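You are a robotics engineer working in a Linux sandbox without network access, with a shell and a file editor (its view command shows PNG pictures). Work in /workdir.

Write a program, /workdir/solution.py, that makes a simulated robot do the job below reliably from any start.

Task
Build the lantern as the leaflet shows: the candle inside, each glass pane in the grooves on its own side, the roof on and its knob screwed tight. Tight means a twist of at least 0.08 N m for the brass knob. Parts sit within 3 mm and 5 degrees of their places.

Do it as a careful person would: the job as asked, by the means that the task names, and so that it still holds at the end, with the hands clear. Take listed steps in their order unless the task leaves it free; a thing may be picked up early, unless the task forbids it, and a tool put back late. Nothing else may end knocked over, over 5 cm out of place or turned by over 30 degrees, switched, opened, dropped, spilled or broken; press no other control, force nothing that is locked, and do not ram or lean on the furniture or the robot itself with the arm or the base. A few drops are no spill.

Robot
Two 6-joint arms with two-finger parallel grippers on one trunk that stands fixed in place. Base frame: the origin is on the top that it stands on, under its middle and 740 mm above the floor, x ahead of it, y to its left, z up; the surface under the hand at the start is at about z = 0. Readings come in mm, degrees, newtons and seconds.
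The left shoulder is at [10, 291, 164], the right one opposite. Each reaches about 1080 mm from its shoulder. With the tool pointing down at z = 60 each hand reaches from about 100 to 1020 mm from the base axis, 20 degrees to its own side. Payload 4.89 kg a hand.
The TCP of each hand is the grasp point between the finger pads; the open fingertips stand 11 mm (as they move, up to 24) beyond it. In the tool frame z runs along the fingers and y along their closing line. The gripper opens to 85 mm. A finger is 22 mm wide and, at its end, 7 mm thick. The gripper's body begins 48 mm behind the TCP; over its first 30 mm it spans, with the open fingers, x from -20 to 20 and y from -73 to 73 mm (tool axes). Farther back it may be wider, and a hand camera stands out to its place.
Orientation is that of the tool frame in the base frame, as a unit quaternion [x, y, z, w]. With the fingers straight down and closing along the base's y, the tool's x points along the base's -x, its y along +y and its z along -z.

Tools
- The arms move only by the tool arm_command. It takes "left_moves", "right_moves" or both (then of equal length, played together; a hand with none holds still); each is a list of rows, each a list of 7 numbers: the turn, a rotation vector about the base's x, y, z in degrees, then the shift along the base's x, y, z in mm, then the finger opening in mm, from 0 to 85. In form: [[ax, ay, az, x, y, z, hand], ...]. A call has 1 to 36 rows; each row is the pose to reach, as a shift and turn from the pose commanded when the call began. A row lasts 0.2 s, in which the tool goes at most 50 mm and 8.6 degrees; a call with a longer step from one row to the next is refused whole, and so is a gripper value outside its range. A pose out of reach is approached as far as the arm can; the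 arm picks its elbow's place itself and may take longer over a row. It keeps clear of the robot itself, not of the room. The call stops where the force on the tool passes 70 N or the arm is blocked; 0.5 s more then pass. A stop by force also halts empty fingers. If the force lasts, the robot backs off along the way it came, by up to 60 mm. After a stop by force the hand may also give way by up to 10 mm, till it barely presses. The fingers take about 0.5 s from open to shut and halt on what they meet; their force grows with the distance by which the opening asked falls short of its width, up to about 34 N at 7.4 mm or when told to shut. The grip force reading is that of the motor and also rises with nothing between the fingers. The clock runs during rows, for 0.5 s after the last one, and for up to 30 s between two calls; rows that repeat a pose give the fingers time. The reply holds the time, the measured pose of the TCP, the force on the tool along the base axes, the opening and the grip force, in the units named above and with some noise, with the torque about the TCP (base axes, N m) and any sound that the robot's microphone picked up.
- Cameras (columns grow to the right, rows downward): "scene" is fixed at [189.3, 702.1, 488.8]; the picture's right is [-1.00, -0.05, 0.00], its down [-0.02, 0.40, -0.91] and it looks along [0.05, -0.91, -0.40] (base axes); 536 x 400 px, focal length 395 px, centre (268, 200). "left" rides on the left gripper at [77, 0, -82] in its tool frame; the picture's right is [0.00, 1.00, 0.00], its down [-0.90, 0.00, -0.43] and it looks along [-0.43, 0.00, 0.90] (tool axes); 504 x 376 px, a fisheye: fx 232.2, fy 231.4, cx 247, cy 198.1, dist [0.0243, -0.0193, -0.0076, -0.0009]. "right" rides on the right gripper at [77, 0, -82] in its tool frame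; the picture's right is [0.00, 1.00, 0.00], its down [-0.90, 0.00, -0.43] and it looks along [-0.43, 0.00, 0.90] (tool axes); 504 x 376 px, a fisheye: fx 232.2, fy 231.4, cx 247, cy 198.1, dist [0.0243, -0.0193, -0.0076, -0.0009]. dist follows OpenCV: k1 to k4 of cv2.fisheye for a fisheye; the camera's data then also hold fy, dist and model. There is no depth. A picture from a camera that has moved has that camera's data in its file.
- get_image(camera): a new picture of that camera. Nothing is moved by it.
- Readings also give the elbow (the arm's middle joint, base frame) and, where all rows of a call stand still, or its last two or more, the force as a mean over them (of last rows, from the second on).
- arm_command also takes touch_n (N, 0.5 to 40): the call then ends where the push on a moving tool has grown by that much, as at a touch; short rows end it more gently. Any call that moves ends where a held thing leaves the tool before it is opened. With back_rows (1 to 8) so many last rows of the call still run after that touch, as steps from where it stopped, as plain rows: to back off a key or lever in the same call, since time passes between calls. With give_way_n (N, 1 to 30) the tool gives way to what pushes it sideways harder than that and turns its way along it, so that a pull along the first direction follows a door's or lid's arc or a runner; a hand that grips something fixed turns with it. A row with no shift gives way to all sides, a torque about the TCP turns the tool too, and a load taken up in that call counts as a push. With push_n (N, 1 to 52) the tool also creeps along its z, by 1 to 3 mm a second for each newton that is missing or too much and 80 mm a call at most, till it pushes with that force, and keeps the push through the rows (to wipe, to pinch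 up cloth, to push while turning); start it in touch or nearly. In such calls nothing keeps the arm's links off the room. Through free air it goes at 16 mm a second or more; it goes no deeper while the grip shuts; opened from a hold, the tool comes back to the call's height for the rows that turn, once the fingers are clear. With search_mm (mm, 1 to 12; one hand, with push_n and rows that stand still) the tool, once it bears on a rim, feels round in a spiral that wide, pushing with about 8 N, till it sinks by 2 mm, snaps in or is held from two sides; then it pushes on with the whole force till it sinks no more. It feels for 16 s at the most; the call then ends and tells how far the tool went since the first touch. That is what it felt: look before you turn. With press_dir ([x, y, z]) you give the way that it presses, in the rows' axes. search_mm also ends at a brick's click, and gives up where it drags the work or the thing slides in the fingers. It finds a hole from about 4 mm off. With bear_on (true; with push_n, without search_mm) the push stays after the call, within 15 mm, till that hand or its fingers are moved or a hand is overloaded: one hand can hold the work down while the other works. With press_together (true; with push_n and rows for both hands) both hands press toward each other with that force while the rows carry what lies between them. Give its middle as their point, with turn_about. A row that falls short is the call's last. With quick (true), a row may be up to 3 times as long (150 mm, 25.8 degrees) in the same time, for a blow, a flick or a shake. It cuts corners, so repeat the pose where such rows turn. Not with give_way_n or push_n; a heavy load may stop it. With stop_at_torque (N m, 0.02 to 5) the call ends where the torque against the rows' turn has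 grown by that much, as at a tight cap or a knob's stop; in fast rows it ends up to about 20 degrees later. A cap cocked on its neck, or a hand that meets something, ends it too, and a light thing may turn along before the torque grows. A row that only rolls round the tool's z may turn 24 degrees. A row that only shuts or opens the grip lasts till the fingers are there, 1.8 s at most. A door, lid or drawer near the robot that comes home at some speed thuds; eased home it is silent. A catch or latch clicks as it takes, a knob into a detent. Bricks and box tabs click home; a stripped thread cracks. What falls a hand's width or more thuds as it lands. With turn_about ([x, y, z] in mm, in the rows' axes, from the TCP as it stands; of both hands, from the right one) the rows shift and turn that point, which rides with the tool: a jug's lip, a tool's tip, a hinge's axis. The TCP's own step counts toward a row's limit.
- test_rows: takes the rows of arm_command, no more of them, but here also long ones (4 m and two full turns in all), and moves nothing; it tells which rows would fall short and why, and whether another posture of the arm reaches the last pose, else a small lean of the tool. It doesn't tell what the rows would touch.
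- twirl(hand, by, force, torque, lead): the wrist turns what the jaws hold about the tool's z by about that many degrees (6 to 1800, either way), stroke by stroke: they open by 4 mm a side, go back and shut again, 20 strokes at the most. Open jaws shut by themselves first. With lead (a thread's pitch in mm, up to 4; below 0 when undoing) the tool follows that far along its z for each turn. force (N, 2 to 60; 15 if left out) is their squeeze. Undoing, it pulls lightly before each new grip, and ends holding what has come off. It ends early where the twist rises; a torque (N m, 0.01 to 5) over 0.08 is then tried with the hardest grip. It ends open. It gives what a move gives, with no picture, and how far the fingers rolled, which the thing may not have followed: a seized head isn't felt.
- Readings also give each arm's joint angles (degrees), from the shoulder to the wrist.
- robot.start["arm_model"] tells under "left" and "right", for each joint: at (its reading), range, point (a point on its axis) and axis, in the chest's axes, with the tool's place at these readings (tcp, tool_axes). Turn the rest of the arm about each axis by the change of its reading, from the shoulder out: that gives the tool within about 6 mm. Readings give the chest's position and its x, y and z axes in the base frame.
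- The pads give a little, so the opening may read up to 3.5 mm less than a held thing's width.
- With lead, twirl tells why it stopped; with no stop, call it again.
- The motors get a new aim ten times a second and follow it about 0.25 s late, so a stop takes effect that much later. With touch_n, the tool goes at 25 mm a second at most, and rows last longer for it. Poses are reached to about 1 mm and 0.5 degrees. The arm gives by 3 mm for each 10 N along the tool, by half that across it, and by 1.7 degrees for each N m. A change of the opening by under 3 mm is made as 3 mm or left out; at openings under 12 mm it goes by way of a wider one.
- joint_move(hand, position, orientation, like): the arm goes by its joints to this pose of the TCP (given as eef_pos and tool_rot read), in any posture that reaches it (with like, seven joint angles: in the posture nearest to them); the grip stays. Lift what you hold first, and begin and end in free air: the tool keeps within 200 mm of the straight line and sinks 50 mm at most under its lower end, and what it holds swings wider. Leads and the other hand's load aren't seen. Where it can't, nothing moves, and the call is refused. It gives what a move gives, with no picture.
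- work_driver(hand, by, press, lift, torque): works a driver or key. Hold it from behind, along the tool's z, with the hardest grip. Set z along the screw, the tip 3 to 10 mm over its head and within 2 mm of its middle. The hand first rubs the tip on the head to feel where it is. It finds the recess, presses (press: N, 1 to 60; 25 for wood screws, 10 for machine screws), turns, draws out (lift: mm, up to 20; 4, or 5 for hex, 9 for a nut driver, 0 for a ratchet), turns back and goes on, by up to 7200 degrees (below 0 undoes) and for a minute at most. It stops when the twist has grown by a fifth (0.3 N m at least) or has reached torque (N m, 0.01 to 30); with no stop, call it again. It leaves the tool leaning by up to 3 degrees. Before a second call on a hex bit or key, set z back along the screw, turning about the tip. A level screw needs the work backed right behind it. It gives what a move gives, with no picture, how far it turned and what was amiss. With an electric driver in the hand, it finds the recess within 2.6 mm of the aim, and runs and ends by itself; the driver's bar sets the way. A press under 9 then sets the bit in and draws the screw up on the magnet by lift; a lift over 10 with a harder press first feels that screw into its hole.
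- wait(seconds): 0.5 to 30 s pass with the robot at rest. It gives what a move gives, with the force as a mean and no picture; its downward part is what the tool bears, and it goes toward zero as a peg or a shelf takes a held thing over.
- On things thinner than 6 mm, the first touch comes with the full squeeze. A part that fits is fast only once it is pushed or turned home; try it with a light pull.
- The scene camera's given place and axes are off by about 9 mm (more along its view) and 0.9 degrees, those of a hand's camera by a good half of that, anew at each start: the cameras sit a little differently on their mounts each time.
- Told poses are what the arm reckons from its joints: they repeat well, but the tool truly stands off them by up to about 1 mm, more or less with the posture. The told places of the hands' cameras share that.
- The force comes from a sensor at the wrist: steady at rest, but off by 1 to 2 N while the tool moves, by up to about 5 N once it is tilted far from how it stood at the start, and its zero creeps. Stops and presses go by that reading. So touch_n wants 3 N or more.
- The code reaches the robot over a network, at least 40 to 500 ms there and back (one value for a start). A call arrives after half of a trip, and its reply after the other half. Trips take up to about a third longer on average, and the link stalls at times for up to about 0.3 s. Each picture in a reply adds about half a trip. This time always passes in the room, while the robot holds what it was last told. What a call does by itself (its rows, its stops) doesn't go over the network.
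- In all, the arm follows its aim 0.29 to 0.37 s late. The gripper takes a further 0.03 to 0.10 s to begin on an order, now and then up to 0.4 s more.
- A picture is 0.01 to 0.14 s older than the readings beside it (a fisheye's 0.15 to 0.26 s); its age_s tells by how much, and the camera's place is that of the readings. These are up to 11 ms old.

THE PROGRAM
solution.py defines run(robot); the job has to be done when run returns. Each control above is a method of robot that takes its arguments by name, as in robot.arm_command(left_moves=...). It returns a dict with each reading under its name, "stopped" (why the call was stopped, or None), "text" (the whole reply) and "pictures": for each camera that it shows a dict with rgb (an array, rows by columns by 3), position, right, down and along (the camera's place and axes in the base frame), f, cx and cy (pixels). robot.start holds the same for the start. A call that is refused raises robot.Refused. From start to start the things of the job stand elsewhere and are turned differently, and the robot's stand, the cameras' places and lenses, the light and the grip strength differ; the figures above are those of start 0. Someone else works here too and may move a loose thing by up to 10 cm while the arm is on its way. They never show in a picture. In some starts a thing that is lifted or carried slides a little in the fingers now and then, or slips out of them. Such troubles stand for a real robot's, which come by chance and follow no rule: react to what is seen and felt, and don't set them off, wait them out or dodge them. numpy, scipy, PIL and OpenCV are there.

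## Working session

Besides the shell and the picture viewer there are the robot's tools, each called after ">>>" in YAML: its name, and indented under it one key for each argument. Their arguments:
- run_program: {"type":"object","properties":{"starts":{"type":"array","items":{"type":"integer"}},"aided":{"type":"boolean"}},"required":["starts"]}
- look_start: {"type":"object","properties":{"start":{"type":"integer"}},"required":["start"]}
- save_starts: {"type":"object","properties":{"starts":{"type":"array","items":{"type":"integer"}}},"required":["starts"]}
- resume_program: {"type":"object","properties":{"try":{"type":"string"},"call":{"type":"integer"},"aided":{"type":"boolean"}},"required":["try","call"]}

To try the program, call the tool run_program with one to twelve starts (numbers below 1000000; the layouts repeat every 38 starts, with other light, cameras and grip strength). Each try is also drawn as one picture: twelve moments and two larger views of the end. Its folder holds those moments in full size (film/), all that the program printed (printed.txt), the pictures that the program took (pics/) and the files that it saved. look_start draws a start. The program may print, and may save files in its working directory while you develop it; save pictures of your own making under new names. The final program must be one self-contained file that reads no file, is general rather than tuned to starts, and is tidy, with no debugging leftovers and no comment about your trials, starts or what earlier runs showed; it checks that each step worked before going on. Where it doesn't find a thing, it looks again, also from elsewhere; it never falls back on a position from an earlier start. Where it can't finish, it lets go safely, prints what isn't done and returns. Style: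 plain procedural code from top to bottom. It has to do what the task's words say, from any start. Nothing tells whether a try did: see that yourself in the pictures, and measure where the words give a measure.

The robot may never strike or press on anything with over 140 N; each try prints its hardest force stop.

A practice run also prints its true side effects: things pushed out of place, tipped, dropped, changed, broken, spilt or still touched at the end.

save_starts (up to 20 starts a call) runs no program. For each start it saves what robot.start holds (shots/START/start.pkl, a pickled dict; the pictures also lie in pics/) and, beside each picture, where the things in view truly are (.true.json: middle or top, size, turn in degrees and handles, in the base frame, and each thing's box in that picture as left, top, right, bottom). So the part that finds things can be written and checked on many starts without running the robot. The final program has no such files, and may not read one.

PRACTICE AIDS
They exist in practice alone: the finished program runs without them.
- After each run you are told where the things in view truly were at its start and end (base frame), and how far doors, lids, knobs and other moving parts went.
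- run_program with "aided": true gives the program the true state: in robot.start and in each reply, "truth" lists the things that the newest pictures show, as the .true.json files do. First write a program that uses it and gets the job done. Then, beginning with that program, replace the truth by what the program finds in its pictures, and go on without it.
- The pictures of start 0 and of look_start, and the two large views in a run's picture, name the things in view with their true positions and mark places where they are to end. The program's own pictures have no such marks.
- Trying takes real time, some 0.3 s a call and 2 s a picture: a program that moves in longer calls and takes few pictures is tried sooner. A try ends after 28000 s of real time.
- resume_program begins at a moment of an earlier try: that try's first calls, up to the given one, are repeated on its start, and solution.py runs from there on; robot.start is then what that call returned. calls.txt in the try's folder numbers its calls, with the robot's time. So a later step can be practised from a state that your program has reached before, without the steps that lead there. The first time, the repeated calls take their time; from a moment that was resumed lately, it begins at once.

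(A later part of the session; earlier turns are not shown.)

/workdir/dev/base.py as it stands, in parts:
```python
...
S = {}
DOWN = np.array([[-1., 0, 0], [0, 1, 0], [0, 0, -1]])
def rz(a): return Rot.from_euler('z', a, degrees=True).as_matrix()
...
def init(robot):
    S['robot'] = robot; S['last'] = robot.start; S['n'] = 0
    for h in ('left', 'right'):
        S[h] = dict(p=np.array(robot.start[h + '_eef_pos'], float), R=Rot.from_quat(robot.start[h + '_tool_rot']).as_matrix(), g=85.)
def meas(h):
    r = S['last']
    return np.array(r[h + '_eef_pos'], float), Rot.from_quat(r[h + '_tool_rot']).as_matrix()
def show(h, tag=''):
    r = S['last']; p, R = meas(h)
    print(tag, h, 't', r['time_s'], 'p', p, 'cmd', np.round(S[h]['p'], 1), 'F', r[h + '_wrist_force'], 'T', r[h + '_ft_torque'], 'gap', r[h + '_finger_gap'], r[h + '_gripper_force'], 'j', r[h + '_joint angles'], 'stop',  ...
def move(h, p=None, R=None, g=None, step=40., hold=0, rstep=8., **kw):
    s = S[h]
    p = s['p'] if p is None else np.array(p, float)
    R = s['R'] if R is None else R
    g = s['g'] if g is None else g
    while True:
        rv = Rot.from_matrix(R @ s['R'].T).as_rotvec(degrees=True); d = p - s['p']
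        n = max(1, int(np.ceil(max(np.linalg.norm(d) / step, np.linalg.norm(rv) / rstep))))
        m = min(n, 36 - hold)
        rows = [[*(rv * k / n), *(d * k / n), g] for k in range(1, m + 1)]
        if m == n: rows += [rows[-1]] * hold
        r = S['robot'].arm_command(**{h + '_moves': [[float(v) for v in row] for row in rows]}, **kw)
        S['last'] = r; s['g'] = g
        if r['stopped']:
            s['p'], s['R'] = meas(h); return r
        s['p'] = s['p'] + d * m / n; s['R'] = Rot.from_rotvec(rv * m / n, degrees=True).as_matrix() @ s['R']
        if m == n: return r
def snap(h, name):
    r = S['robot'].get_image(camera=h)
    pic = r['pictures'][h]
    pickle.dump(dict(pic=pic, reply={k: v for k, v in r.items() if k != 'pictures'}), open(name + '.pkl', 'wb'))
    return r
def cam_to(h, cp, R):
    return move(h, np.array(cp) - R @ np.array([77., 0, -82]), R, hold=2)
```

```bash
cd /workdir; cat > dev/view.py <<'EOF'
import numpy as np, cv2, pickle
from PIL import Image
def project(pic, P):
    P = np.asarray(P, float); d = P - pic['position']
    x, y, z = d @ pic['right'], d @ pic['down'], d @ pic['along']
    if pic.get('model') == 'fisheye':
        r = np.hypot(x, y) + 1e-9; th = np.arctan2(r, z); k = pic['dist']; t2 = th * th
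        s = th * (1 + t2 * (k[0] + t2 * (k[1] + t2 * (k[2] + t2 * k[3])))) / r
        return np.stack([pic['cx'] + pic['f'] * x * s, pic['cy'] + pic['fy'] * y * s], -1)
    return np.stack([pic['cx'] + pic['f'] * x / z, pic['cy'] + pic['f'] * y / z], -1)
def rect(pic, c, u, v, w, h, res, interp=cv2.INTER_CUBIC):
    a = (np.arange(int(w * res)) + .5) / res - w / 2; b = (np.arange(int(h * res)) + .5) / res - h / 2
    P = np.array(c) + a[None, :, None] * np.array(u) + b[:, None, None] * np.array(v)
    q = project(pic, P).astype(np.float32)
    return cv2.remap(pic['rgb'], q[..., 0], q[..., 1], interp)
def load(f): return pickle.load(open(f, 'rb'))['pic']
EOF
python3 -c "
import sys; sys.path.insert(0,'dev')
from view import *
from scipy.spatial.transform import Rotation as Rot
Z=Rot.from_euler('z',6,degrees=True).as_matrix()
c=np.array([641,45,133.]); n = Z @ np.array([-0.81, 0, 0.59]); up = Z @ np.array([0.59, 0, 0.81]); left = Z @ np.array([0, 1., 0])
rows=[]
for i,v in enumerate([85,0,-60]):
    row=[]
    for u in [150,50,-50,-150]:
        pic=load(f'runs/004_start4/leaf_{i}_{u}.pkl')
        row.append(rect(pic,c+up*[75,-15,-105][i]+left*u,-left,-up,112,112,4))
    rows.append(np.hstack(row))
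Image.fromarray(np.vstack(rows)).save('tmp/leaf.png')
"
```

```text
(no output)
```

View /workdir/tmp/leaf.png

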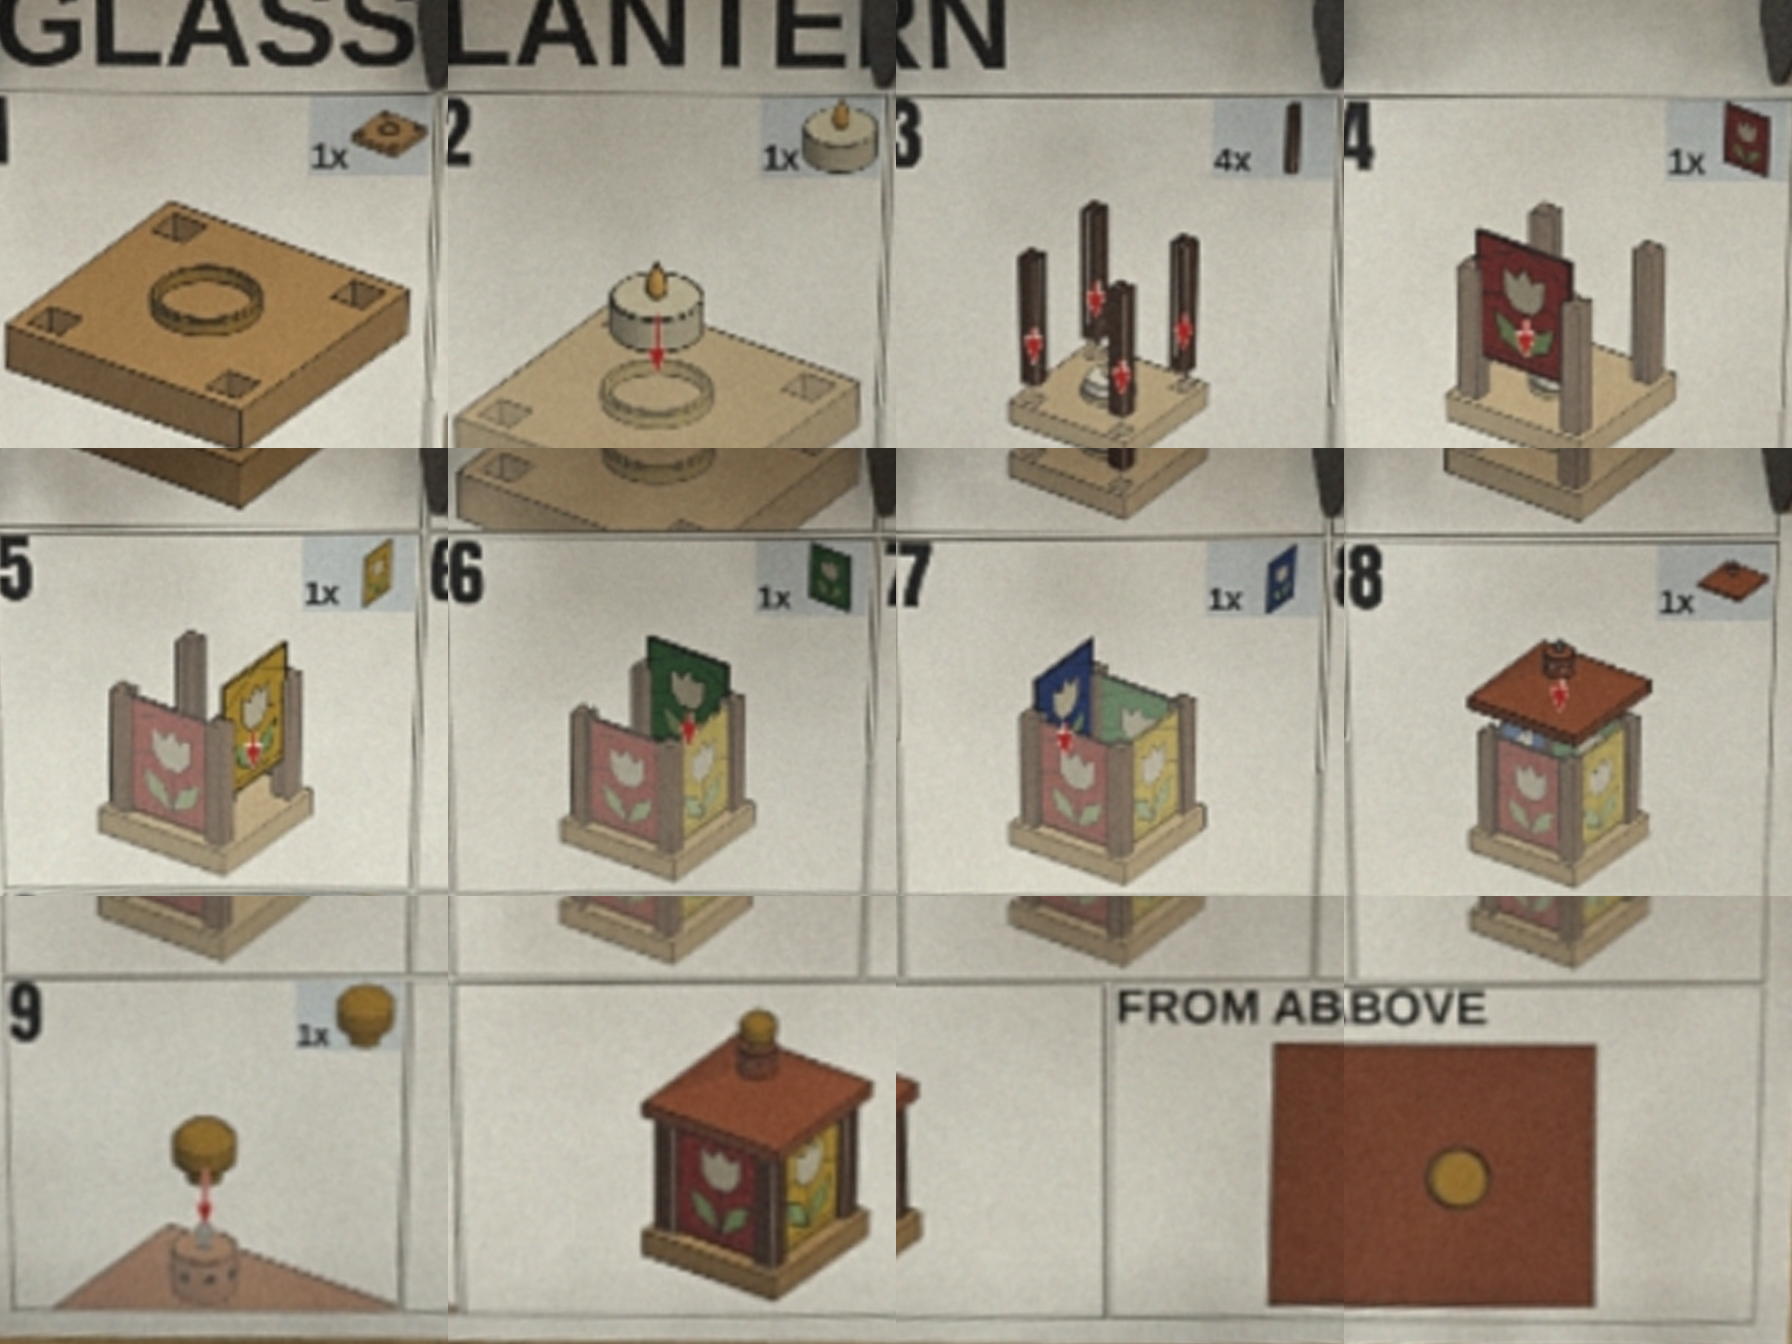

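```bash
cd /workdir; cat dev/base.py > solution.py; cat >> solution.py <<'EOF'
def run(robot):
    init(robot)
    T = robot.start['truth']
    def get(n): return [t for t in T if t['name'] == n]
    move('left', S['left']['p'] + [0, 0, 90])
    move('left', [450, 500, 360])
    h = 'right'
    move(h, [450, -100, 350])
    posts = get('grooved post')
    for i, t in enumerate(posts):
        c = np.array(t['centre'])
        cam_to(h, [c[0], c[1], 245], DOWN); snap(h, f'post{i}_top')
    c = np.array(posts[1]['centre'])
    move(h, [c[0], c[1], 165], DOWN, hold=2); snap(h, 'post_tcp')
    move(h, [c[0], c[1], 260], DOWN, hold=2)
    b = np.array(get('lantern base')[0]['centre']); by = get('lantern base')[0]['yaw']
    cam_to(h, [b[0], b[1], 260], DOWN); snap(h, 'base_far')
    cam_to(h, [b[0], b[1], 150], DOWN); snap(h, 'base_top')
    for k, a in enumerate([-134, -44, 46, 136]):
        R = rz(a) @ DOWN
        move(h, [b[0], b[1], 200], R)
        move(h, b + rz(a) @ [-50, 0, 45], R, hold=2); show(h); snap(h, f'base_side{k}')
        move(h, [b[0], b[1], 200], R)
    move(h, [b[0], b[1], 200], DOWN)
    c = np.array(get('copper roof')[0]['centre'])
    cam_to(h, [c[0] + 0, c[1], 280], DOWN); show(h); snap(h, 'roof_far')
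    cam_to(h, [c[0] + 0, c[1], 170], DOWN); show(h); snap(h, 'roof_top')
    move(h, [c[0], c[1], 90], DOWN, hold=2); show(h); snap(h, 'roof_tcp')
    move(h, [c[0], c[1], 220], DOWN)
    c = np.array(get('brass knob')[0]['centre'])
    move(h, [c[0], c[1], 220], DOWN)
    move(h, [c[0], c[1] - 20, 45], DOWN, hold=2); snap(h, 'knob_tcp')
    move(h, [c[0], c[1] - 20, 220], DOWN)
    c = np.array(get('battery candle')[0]['centre'])
    move(h, [c[0], c[1], 220], DOWN)
    move(h, [c[0], c[1] + 10, 60], DOWN, hold=2); snap(h, 'candle_tcp')
    move(h, [c[0], c[1] + 10, 220], DOWN)
    move(h, [400, -400, 300], DOWN)
    h = 'left'
    for i, t in enumerate(get('glass pane')):
        c = np.array(t['centre'])
        move(h, [c[0], c[1], 150], DOWN, hold=2); show(h); snap(h, f'pane{i}_tcp')
        cam_to(h, [c[0], c[1], 235], DOWN); snap(h, f'pane{i}_top')
EOF
```

```text
(no output)
```

>>> run_program:
  starts: [4]
  aided: true

```text
start 4: the program ran to its end; ended at 91 s after 67 calls; force stops 0; side effects: none; picture: runs/005_start4/film.png
truly, at the start (base frame, mm): lantern base middle [184.0, -25.0, 15.0], turned 136.0 degrees; grooved post middle [391.0, -66.0, 71.0], turned 83.0 degrees; grooved post middle [385.0, -114.0, 71.0], turned 173.0 degrees; grooved post middle [379.0, -162.0, 71.0], turned 83.0 degrees; grooved post middle [374.0, -209.0, 71.0], turned 173.0 degrees; battery candle middle [436.0, 36.0, 17.0], turned -73.0 degrees; glass pane middle [195.0, 245.0, 60.0], turned -91.0 degrees; glass pane middle [396.0, 362.0, 60.0], turned -89.0 degrees; glass pane middle [198.0, 359.0, 60.0], turned -91.0 degrees; glass pane middle [401.0, 248.0, 60.0], turned -89.0 degrees; copper roof middle [147.0, -232.0, 32.0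], turned -154.0 degrees; brass knob middle [340.0, -294.0, 13.0], turned 127.0 degrees; lantern leaflet middle [641.0, 45.0, 133.0], turned -84.0 degrees; post holder middle [382.0, -138.0, 11.0], turned -97.0 degrees; pane holder middle [399.0, 305.0, 10.0], turned -89.0 degrees
truly, at the end (base frame, mm): lantern base middle [184.0, -25.0, 15.0], turned 136.0 degrees; grooved post middle [391.0, -66.0, 71.0], turned 83.0 degrees; grooved post middle [385.0, -114.0, 71.0], turned 173.0 degrees; grooved post middle [379.0, -162.0, 71.0], turned 83.0 degrees; grooved post middle [374.0, -209.0, 71.0], turned 173.0 degrees; battery candle middle [436.0, 36.0, 17.0], turned -73.0 degrees; glass pane middle [196.0, 245.0, 60.0], turned -91.0 degrees; glass pane middle [396.0, 362.0, 60.0], turned -89.0 degrees; glass pane middle [199.0, 359.0, 60.0], turned -91.0 degrees; glass pane middle [401.0, 248.0, 60.0], turned -89.0 degrees; copper roof middle [147.0, -232.0, 32.0], turned -154.0 degrees; brass knob middle [340.0, -294.0, 13.0], turned 127.0 degrees; pane holder middle [399.0, 305.0, 10.0], turned -89.0 degrees; lantern leaflet middle [641.0, 45.0, 133.0], turned -84.0 degrees; pane holder middle [195.0, 302.0, 10.0], turned -91.0 degrees; post holder middle [382.0, -138.0, 11.0], turned -97.0 degrees
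 right t 25.7 p [225.6  10.5  49. ] cmd [218.7  11.   60. ] F [-0.2, 0.3, 0.4] T [-0.04, -0.05, 0.03] gap 85.3 0.1 j [51.9, 10.6, 0.0, 127.4, 138.1, 89.7, 174.4] stop None
 right t 32.5 p [155.1   9.2  49.2] cmd [148.    9.7  60. ] F [-0.6, 0.1, 0.4] T [-0.02, -0.09, 0.01] gap 85.3 0.1 j [59.8, 8.1, 0.0, 130.3, 138.2, 90.0, 92.3] stop None
 right t 39.2 p [156.4 -61.3  48.6] cmd [149.3 -61.   60. ] F [0.0, -0.1, 0.2] T [0.01, 0.01, 0.02] gap 85.3 0.1 j [53.9, -1.1, 0.0, 140.5, 139.5, 90.2, -3.4] stop None
 right t 46.0 p [226.9 -60.1  49.1] cmd [220.  -59.7  60. ] F [-0.2, 0.2, 0.4] T [-0.03, -0.03, 0.02] gap 85.3 0.0 j [45.4, 2.5, 0.0, 137.0, 139.5, 90.1, -102.0] stop None
 right t 54.1 p [ 231.  -231.9  186.9] cmd [ 224. -232.  198.] F [-0.2, 0.2, -0.1] T [-0.03, -0.04, 0.01] gap 85.3 0.0 j [16.2, -39.4, 0.0, 138.7, 99.2, 90.2, 4.6] stop None
 right t 55.9 p [ 231.1 -232.5   76.5] cmd [ 224. -232.   88.] F [0.3, 0.1, 0.0] T [-0.01, 0.04, 0.02] gap 85.3 0.2 j [16.0, -30.0, 0.0, 153.0, 122.9, 90.2, 4.4] stop None
 right t 57.2 p [ 188.  -232.9   78.5] cmd [ 147. -232.   90.] F [0.5, 0.0, 0.0] T [0.03, 0.07, 0.02] gap 85.3 0.0 j [19.7, -39.0, 0.0, 155.3, 116.3, 90.2, 8.2] stop None
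 left t 77.7 p [194.9 245.3 150.5] cmd [195. 245. 150.] F [0.6, 1.1, -0.3] T [-0.13, 0.09, -0.01] gap 85.3 0.0 j [15.0, -47.3, 0.0, 146.1, 98.9, 90.0, 14.9] stop None
 left t 81.6 p [395.8 362.8 150.1] cmd [396. 362. 150.] F [-0.5, -0.5, -0.3] T [0.04, -0.09, 0.01] gap 85.3 0.1 j [-13.5, -19.0, 0.0, 135.3, 116.4, 90.0, -13.5] stop None
 left t 85.5 p [227.7 359.2 150.2] cmd [198. 359. 150.] F [0.9, 0.5, -0.1] T [-0.05, 0.12, 0.01] gap 85.3 0.2 j [-29.0, -61.8, 0.0, 147.8, 86.2, 89.9, -29.0] stop None
 left t 89.5 p [430.4 248.5 150.2] cmd [401. 248. 150.] F [0.3, 0.4, -0.4] T [-0.05, 0.03, 0.0] gap 85.3 0.2 j [5.7, -7.6, 0.0, 127.1, 119.6, 90.0, 5.7] stop None
```

```bash
cd /workdir; cat > dev/mont.py <<'EOF'
import sys; sys.path.insert(0,'/workdir/dev')
from view import *
def mont(files, out, cols=2, scale=2):
    ims=[load(f)['rgb'] if f.endswith('pkl') else np.array(Image.open(f).convert('RGB')) for f in files]
    ims=[cv2.resize(i,None,fx=scale,fy=scale,interpolation=cv2.INTER_CUBIC) for i in ims]
    h=max(i.shape[0] for i in ims); w=max(i.shape[1] for i in ims)
    W=np.zeros((h*((len(ims)+cols-1)//cols),w*cols,3),np.uint8)
    for k,i in enumerate(ims): W[k//cols*h:k//cols*h+i.shape[0],k%cols*w:k%cols*w+i.shape[1]]=i
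    Image.fromarray(W).save(out)
if __name__=='__main__':
    mont(sys.argv[4:],sys.argv[1],int(sys.argv[2]),float(sys.argv[3]))
EOF
cd runs/005_start4; python3 ../../dev/mont.py ../../tmp/a.png 2 2 post0_top.pkl post1_top.pkl post_tcp.pkl base_top.pkl;  python3 ../../dev/mont.py ../../tmp/b.png 2 1.5 base_side?.pkl; python3 ../../dev/mont.py ../../tmp/c.png 2 2 roof_top.pkl roof_tcp.pkl knob_tcp.pkl candle_tcp.pkl
```

```text
(no output)
```

View /workdir/tmp/a.png

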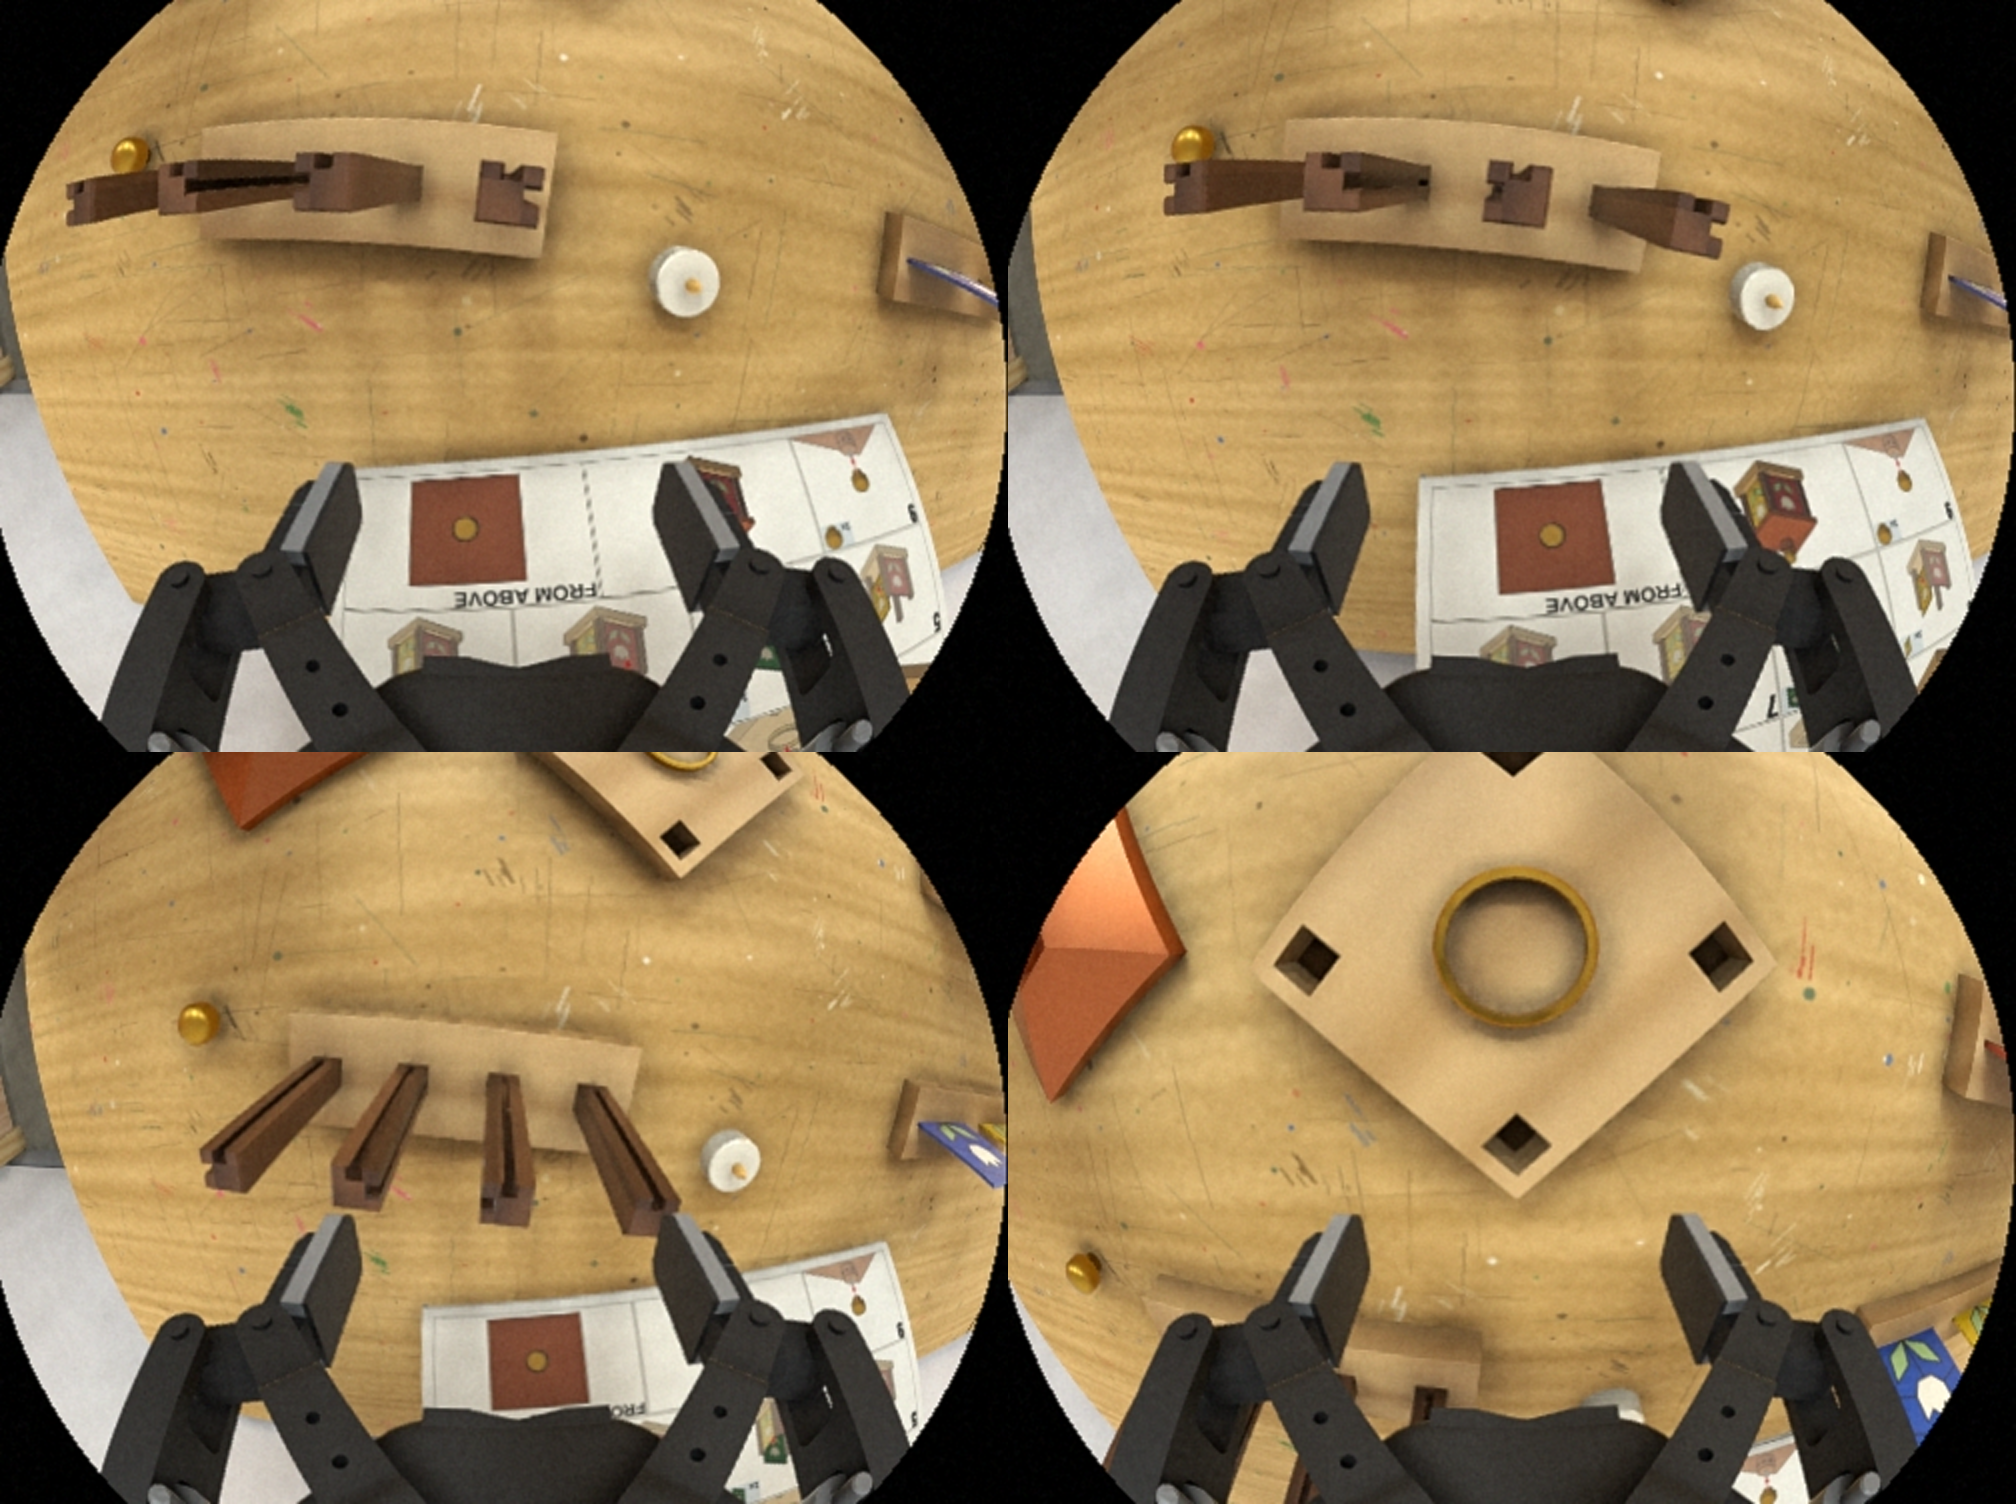

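View /workdir/tmp/b.png

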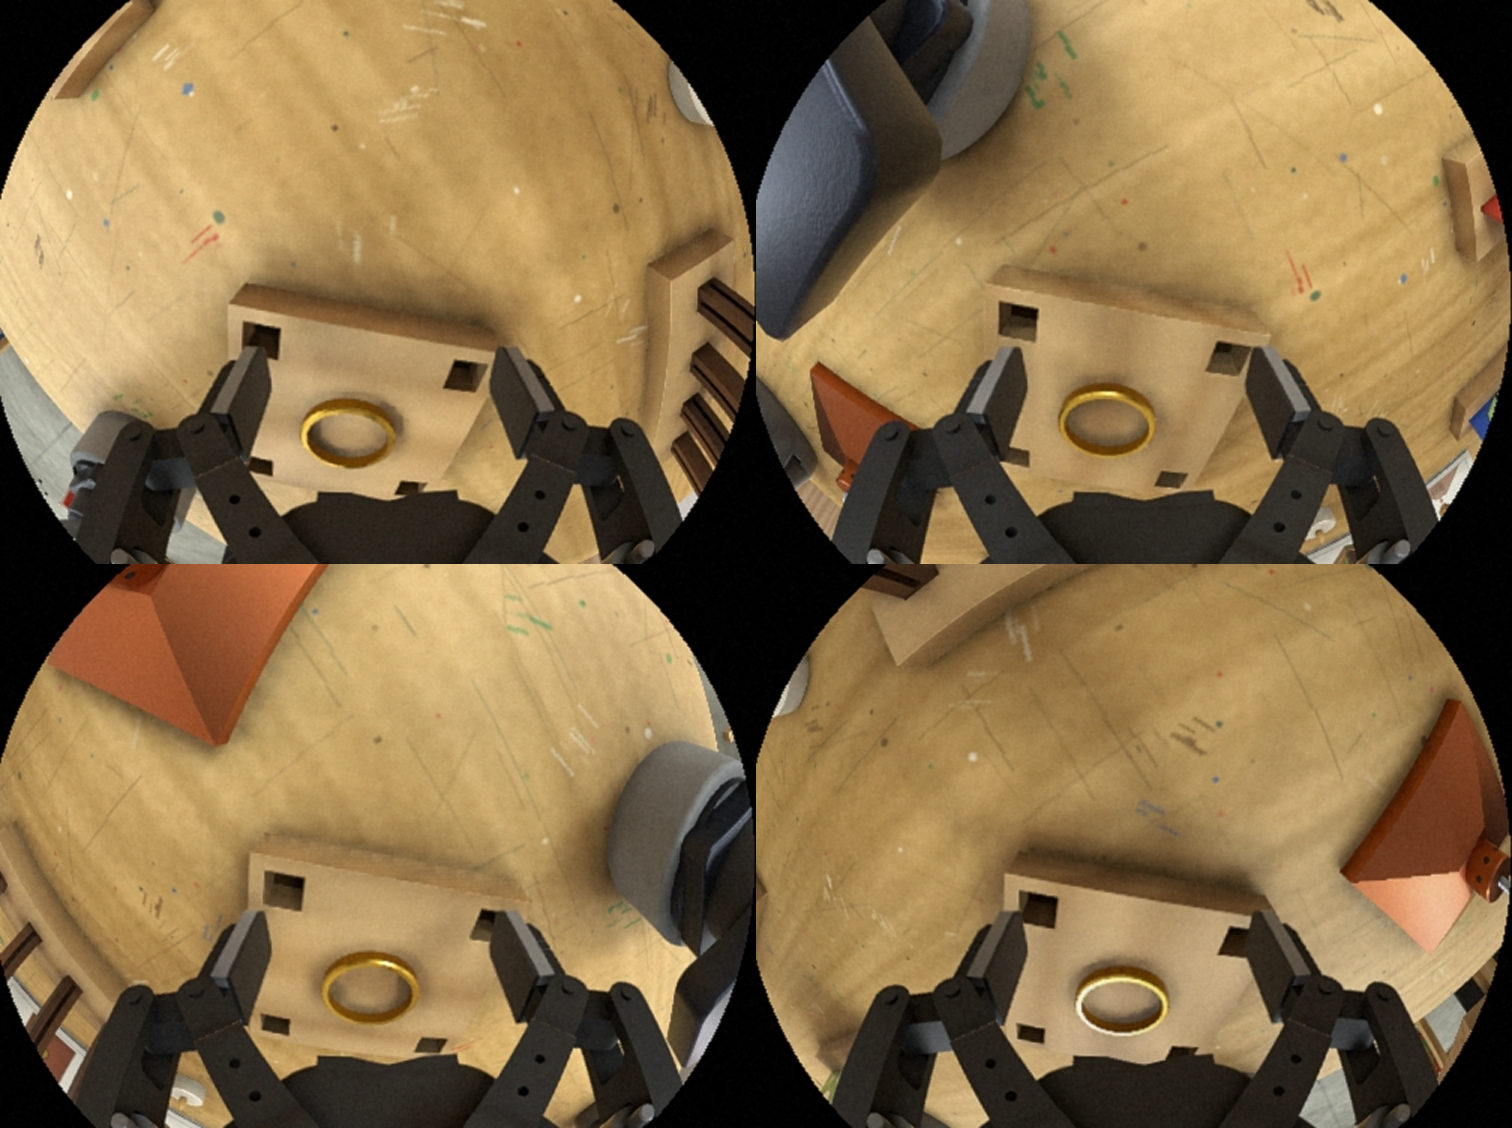

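View /workdir/tmp/c.png

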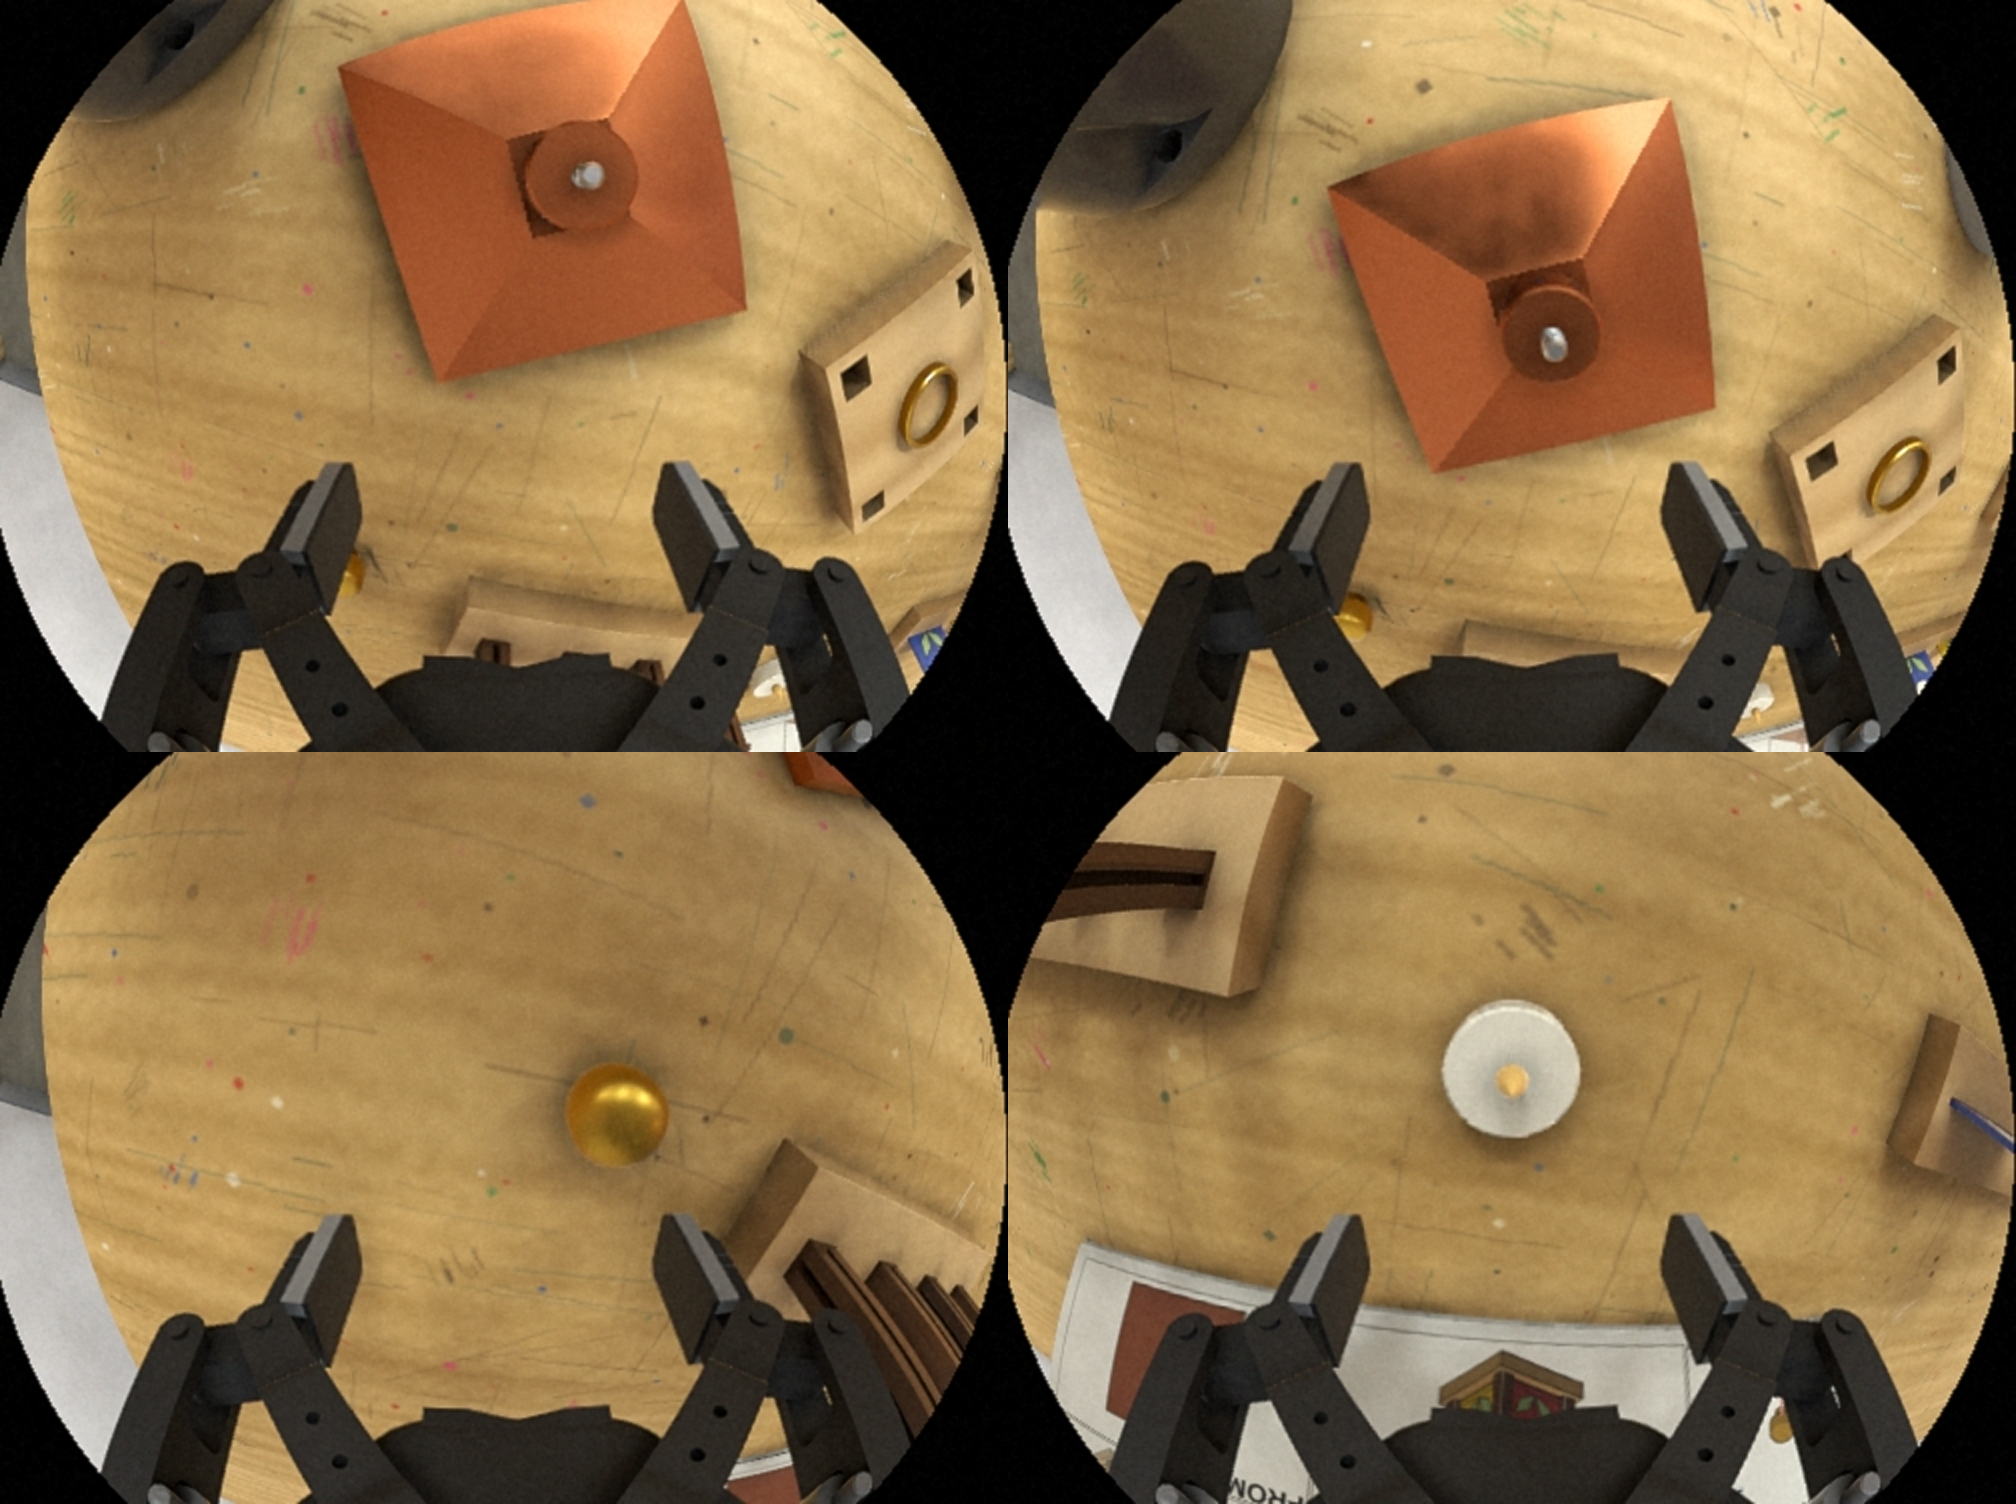

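```bash
cd /workdir; python3 - <<'EOF'
s=open('dev/base.py').read()
s=s.replace("        if m == n: return r\n","""        mp, mR = meas(h)
        if np.linalg.norm(mp - s['p']) > 4 or Rot.from_matrix(mR @ s['R'].T).magnitude() > 0.035:
            print('SHORT', h, mp, s['p'], r['text'][-400:])
            s['p'], s['R'] = mp, mR; return r
        if m == n: return r
""")
open('dev/base.py','w').write(s)
EOF
cat dev/base.py > solution.py; cat >> solution.py <<'EOF'
def run(robot):
    init(robot)
    for h, sg in (('left', 1), ('right', -1)):
        p = S[h]['p']; move(h, [p[0], p[1], 360])
    for h, sg in (('left', 1), ('right', -1)):
        move(h, [480, sg * 380, 360])
    for h, sg in (('left', 1), ('right', -1)):
        move(h, [300, sg * 120, 330], hold=1); snap(h, f'{h}_s0')
        move(h, [300, sg * 120, 200]); show(h)
        for k in range(3):
            S['last'] = robot.wait(seconds=0.5); show(h, 'wait'); print(S['last'][h + '_tool_rot'])
        snap(h, f'{h}_c0')
        for i, a in enumerate([-60, -120, 60, 120]):
            move(h, R=rz(a) @ DOWN, rstep=20, hold=2); show(h); snap(h, f'{h}_c{i+1}')
        move(h, [380, sg * 120, 200], DOWN, hold=2); show(h); snap(h, f'{h}_c5')
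        move(h, [300, sg * 40, 200], DOWN, hold=2); show(h); snap(h, f'{h}_c6')
        move(h, [300, -sg * 80, 200], DOWN, hold=2); show(h); snap(h, f'{h}_c7')
        move(h, [250, -sg * 200, 200], DOWN, hold=2); show(h); snap(h, f'{h}_c8')
        move(h, [380, sg * 280, 200], DOWN, hold=2); show(h); snap(h, f'{h}_c9')
        for d in ([0.3, 0, 0], [0.3, 0, 0], [0, 0.3, 0], [0, 0.3, 0], [-0.3, 0, 0], [0, -0.3, 0]):
            move(h, S[h]['p'] + d, hold=1); show(h, 'small')
        move(h, [480, sg * 380, 360])
    r = robot.test_rows(right_moves=[[0, 0, 0, -333, 148, -270, 85]])
    print({k: v for k, v in r.items() if k not in ('pictures', 'truth')})
EOF
```

```text
(no output)
```

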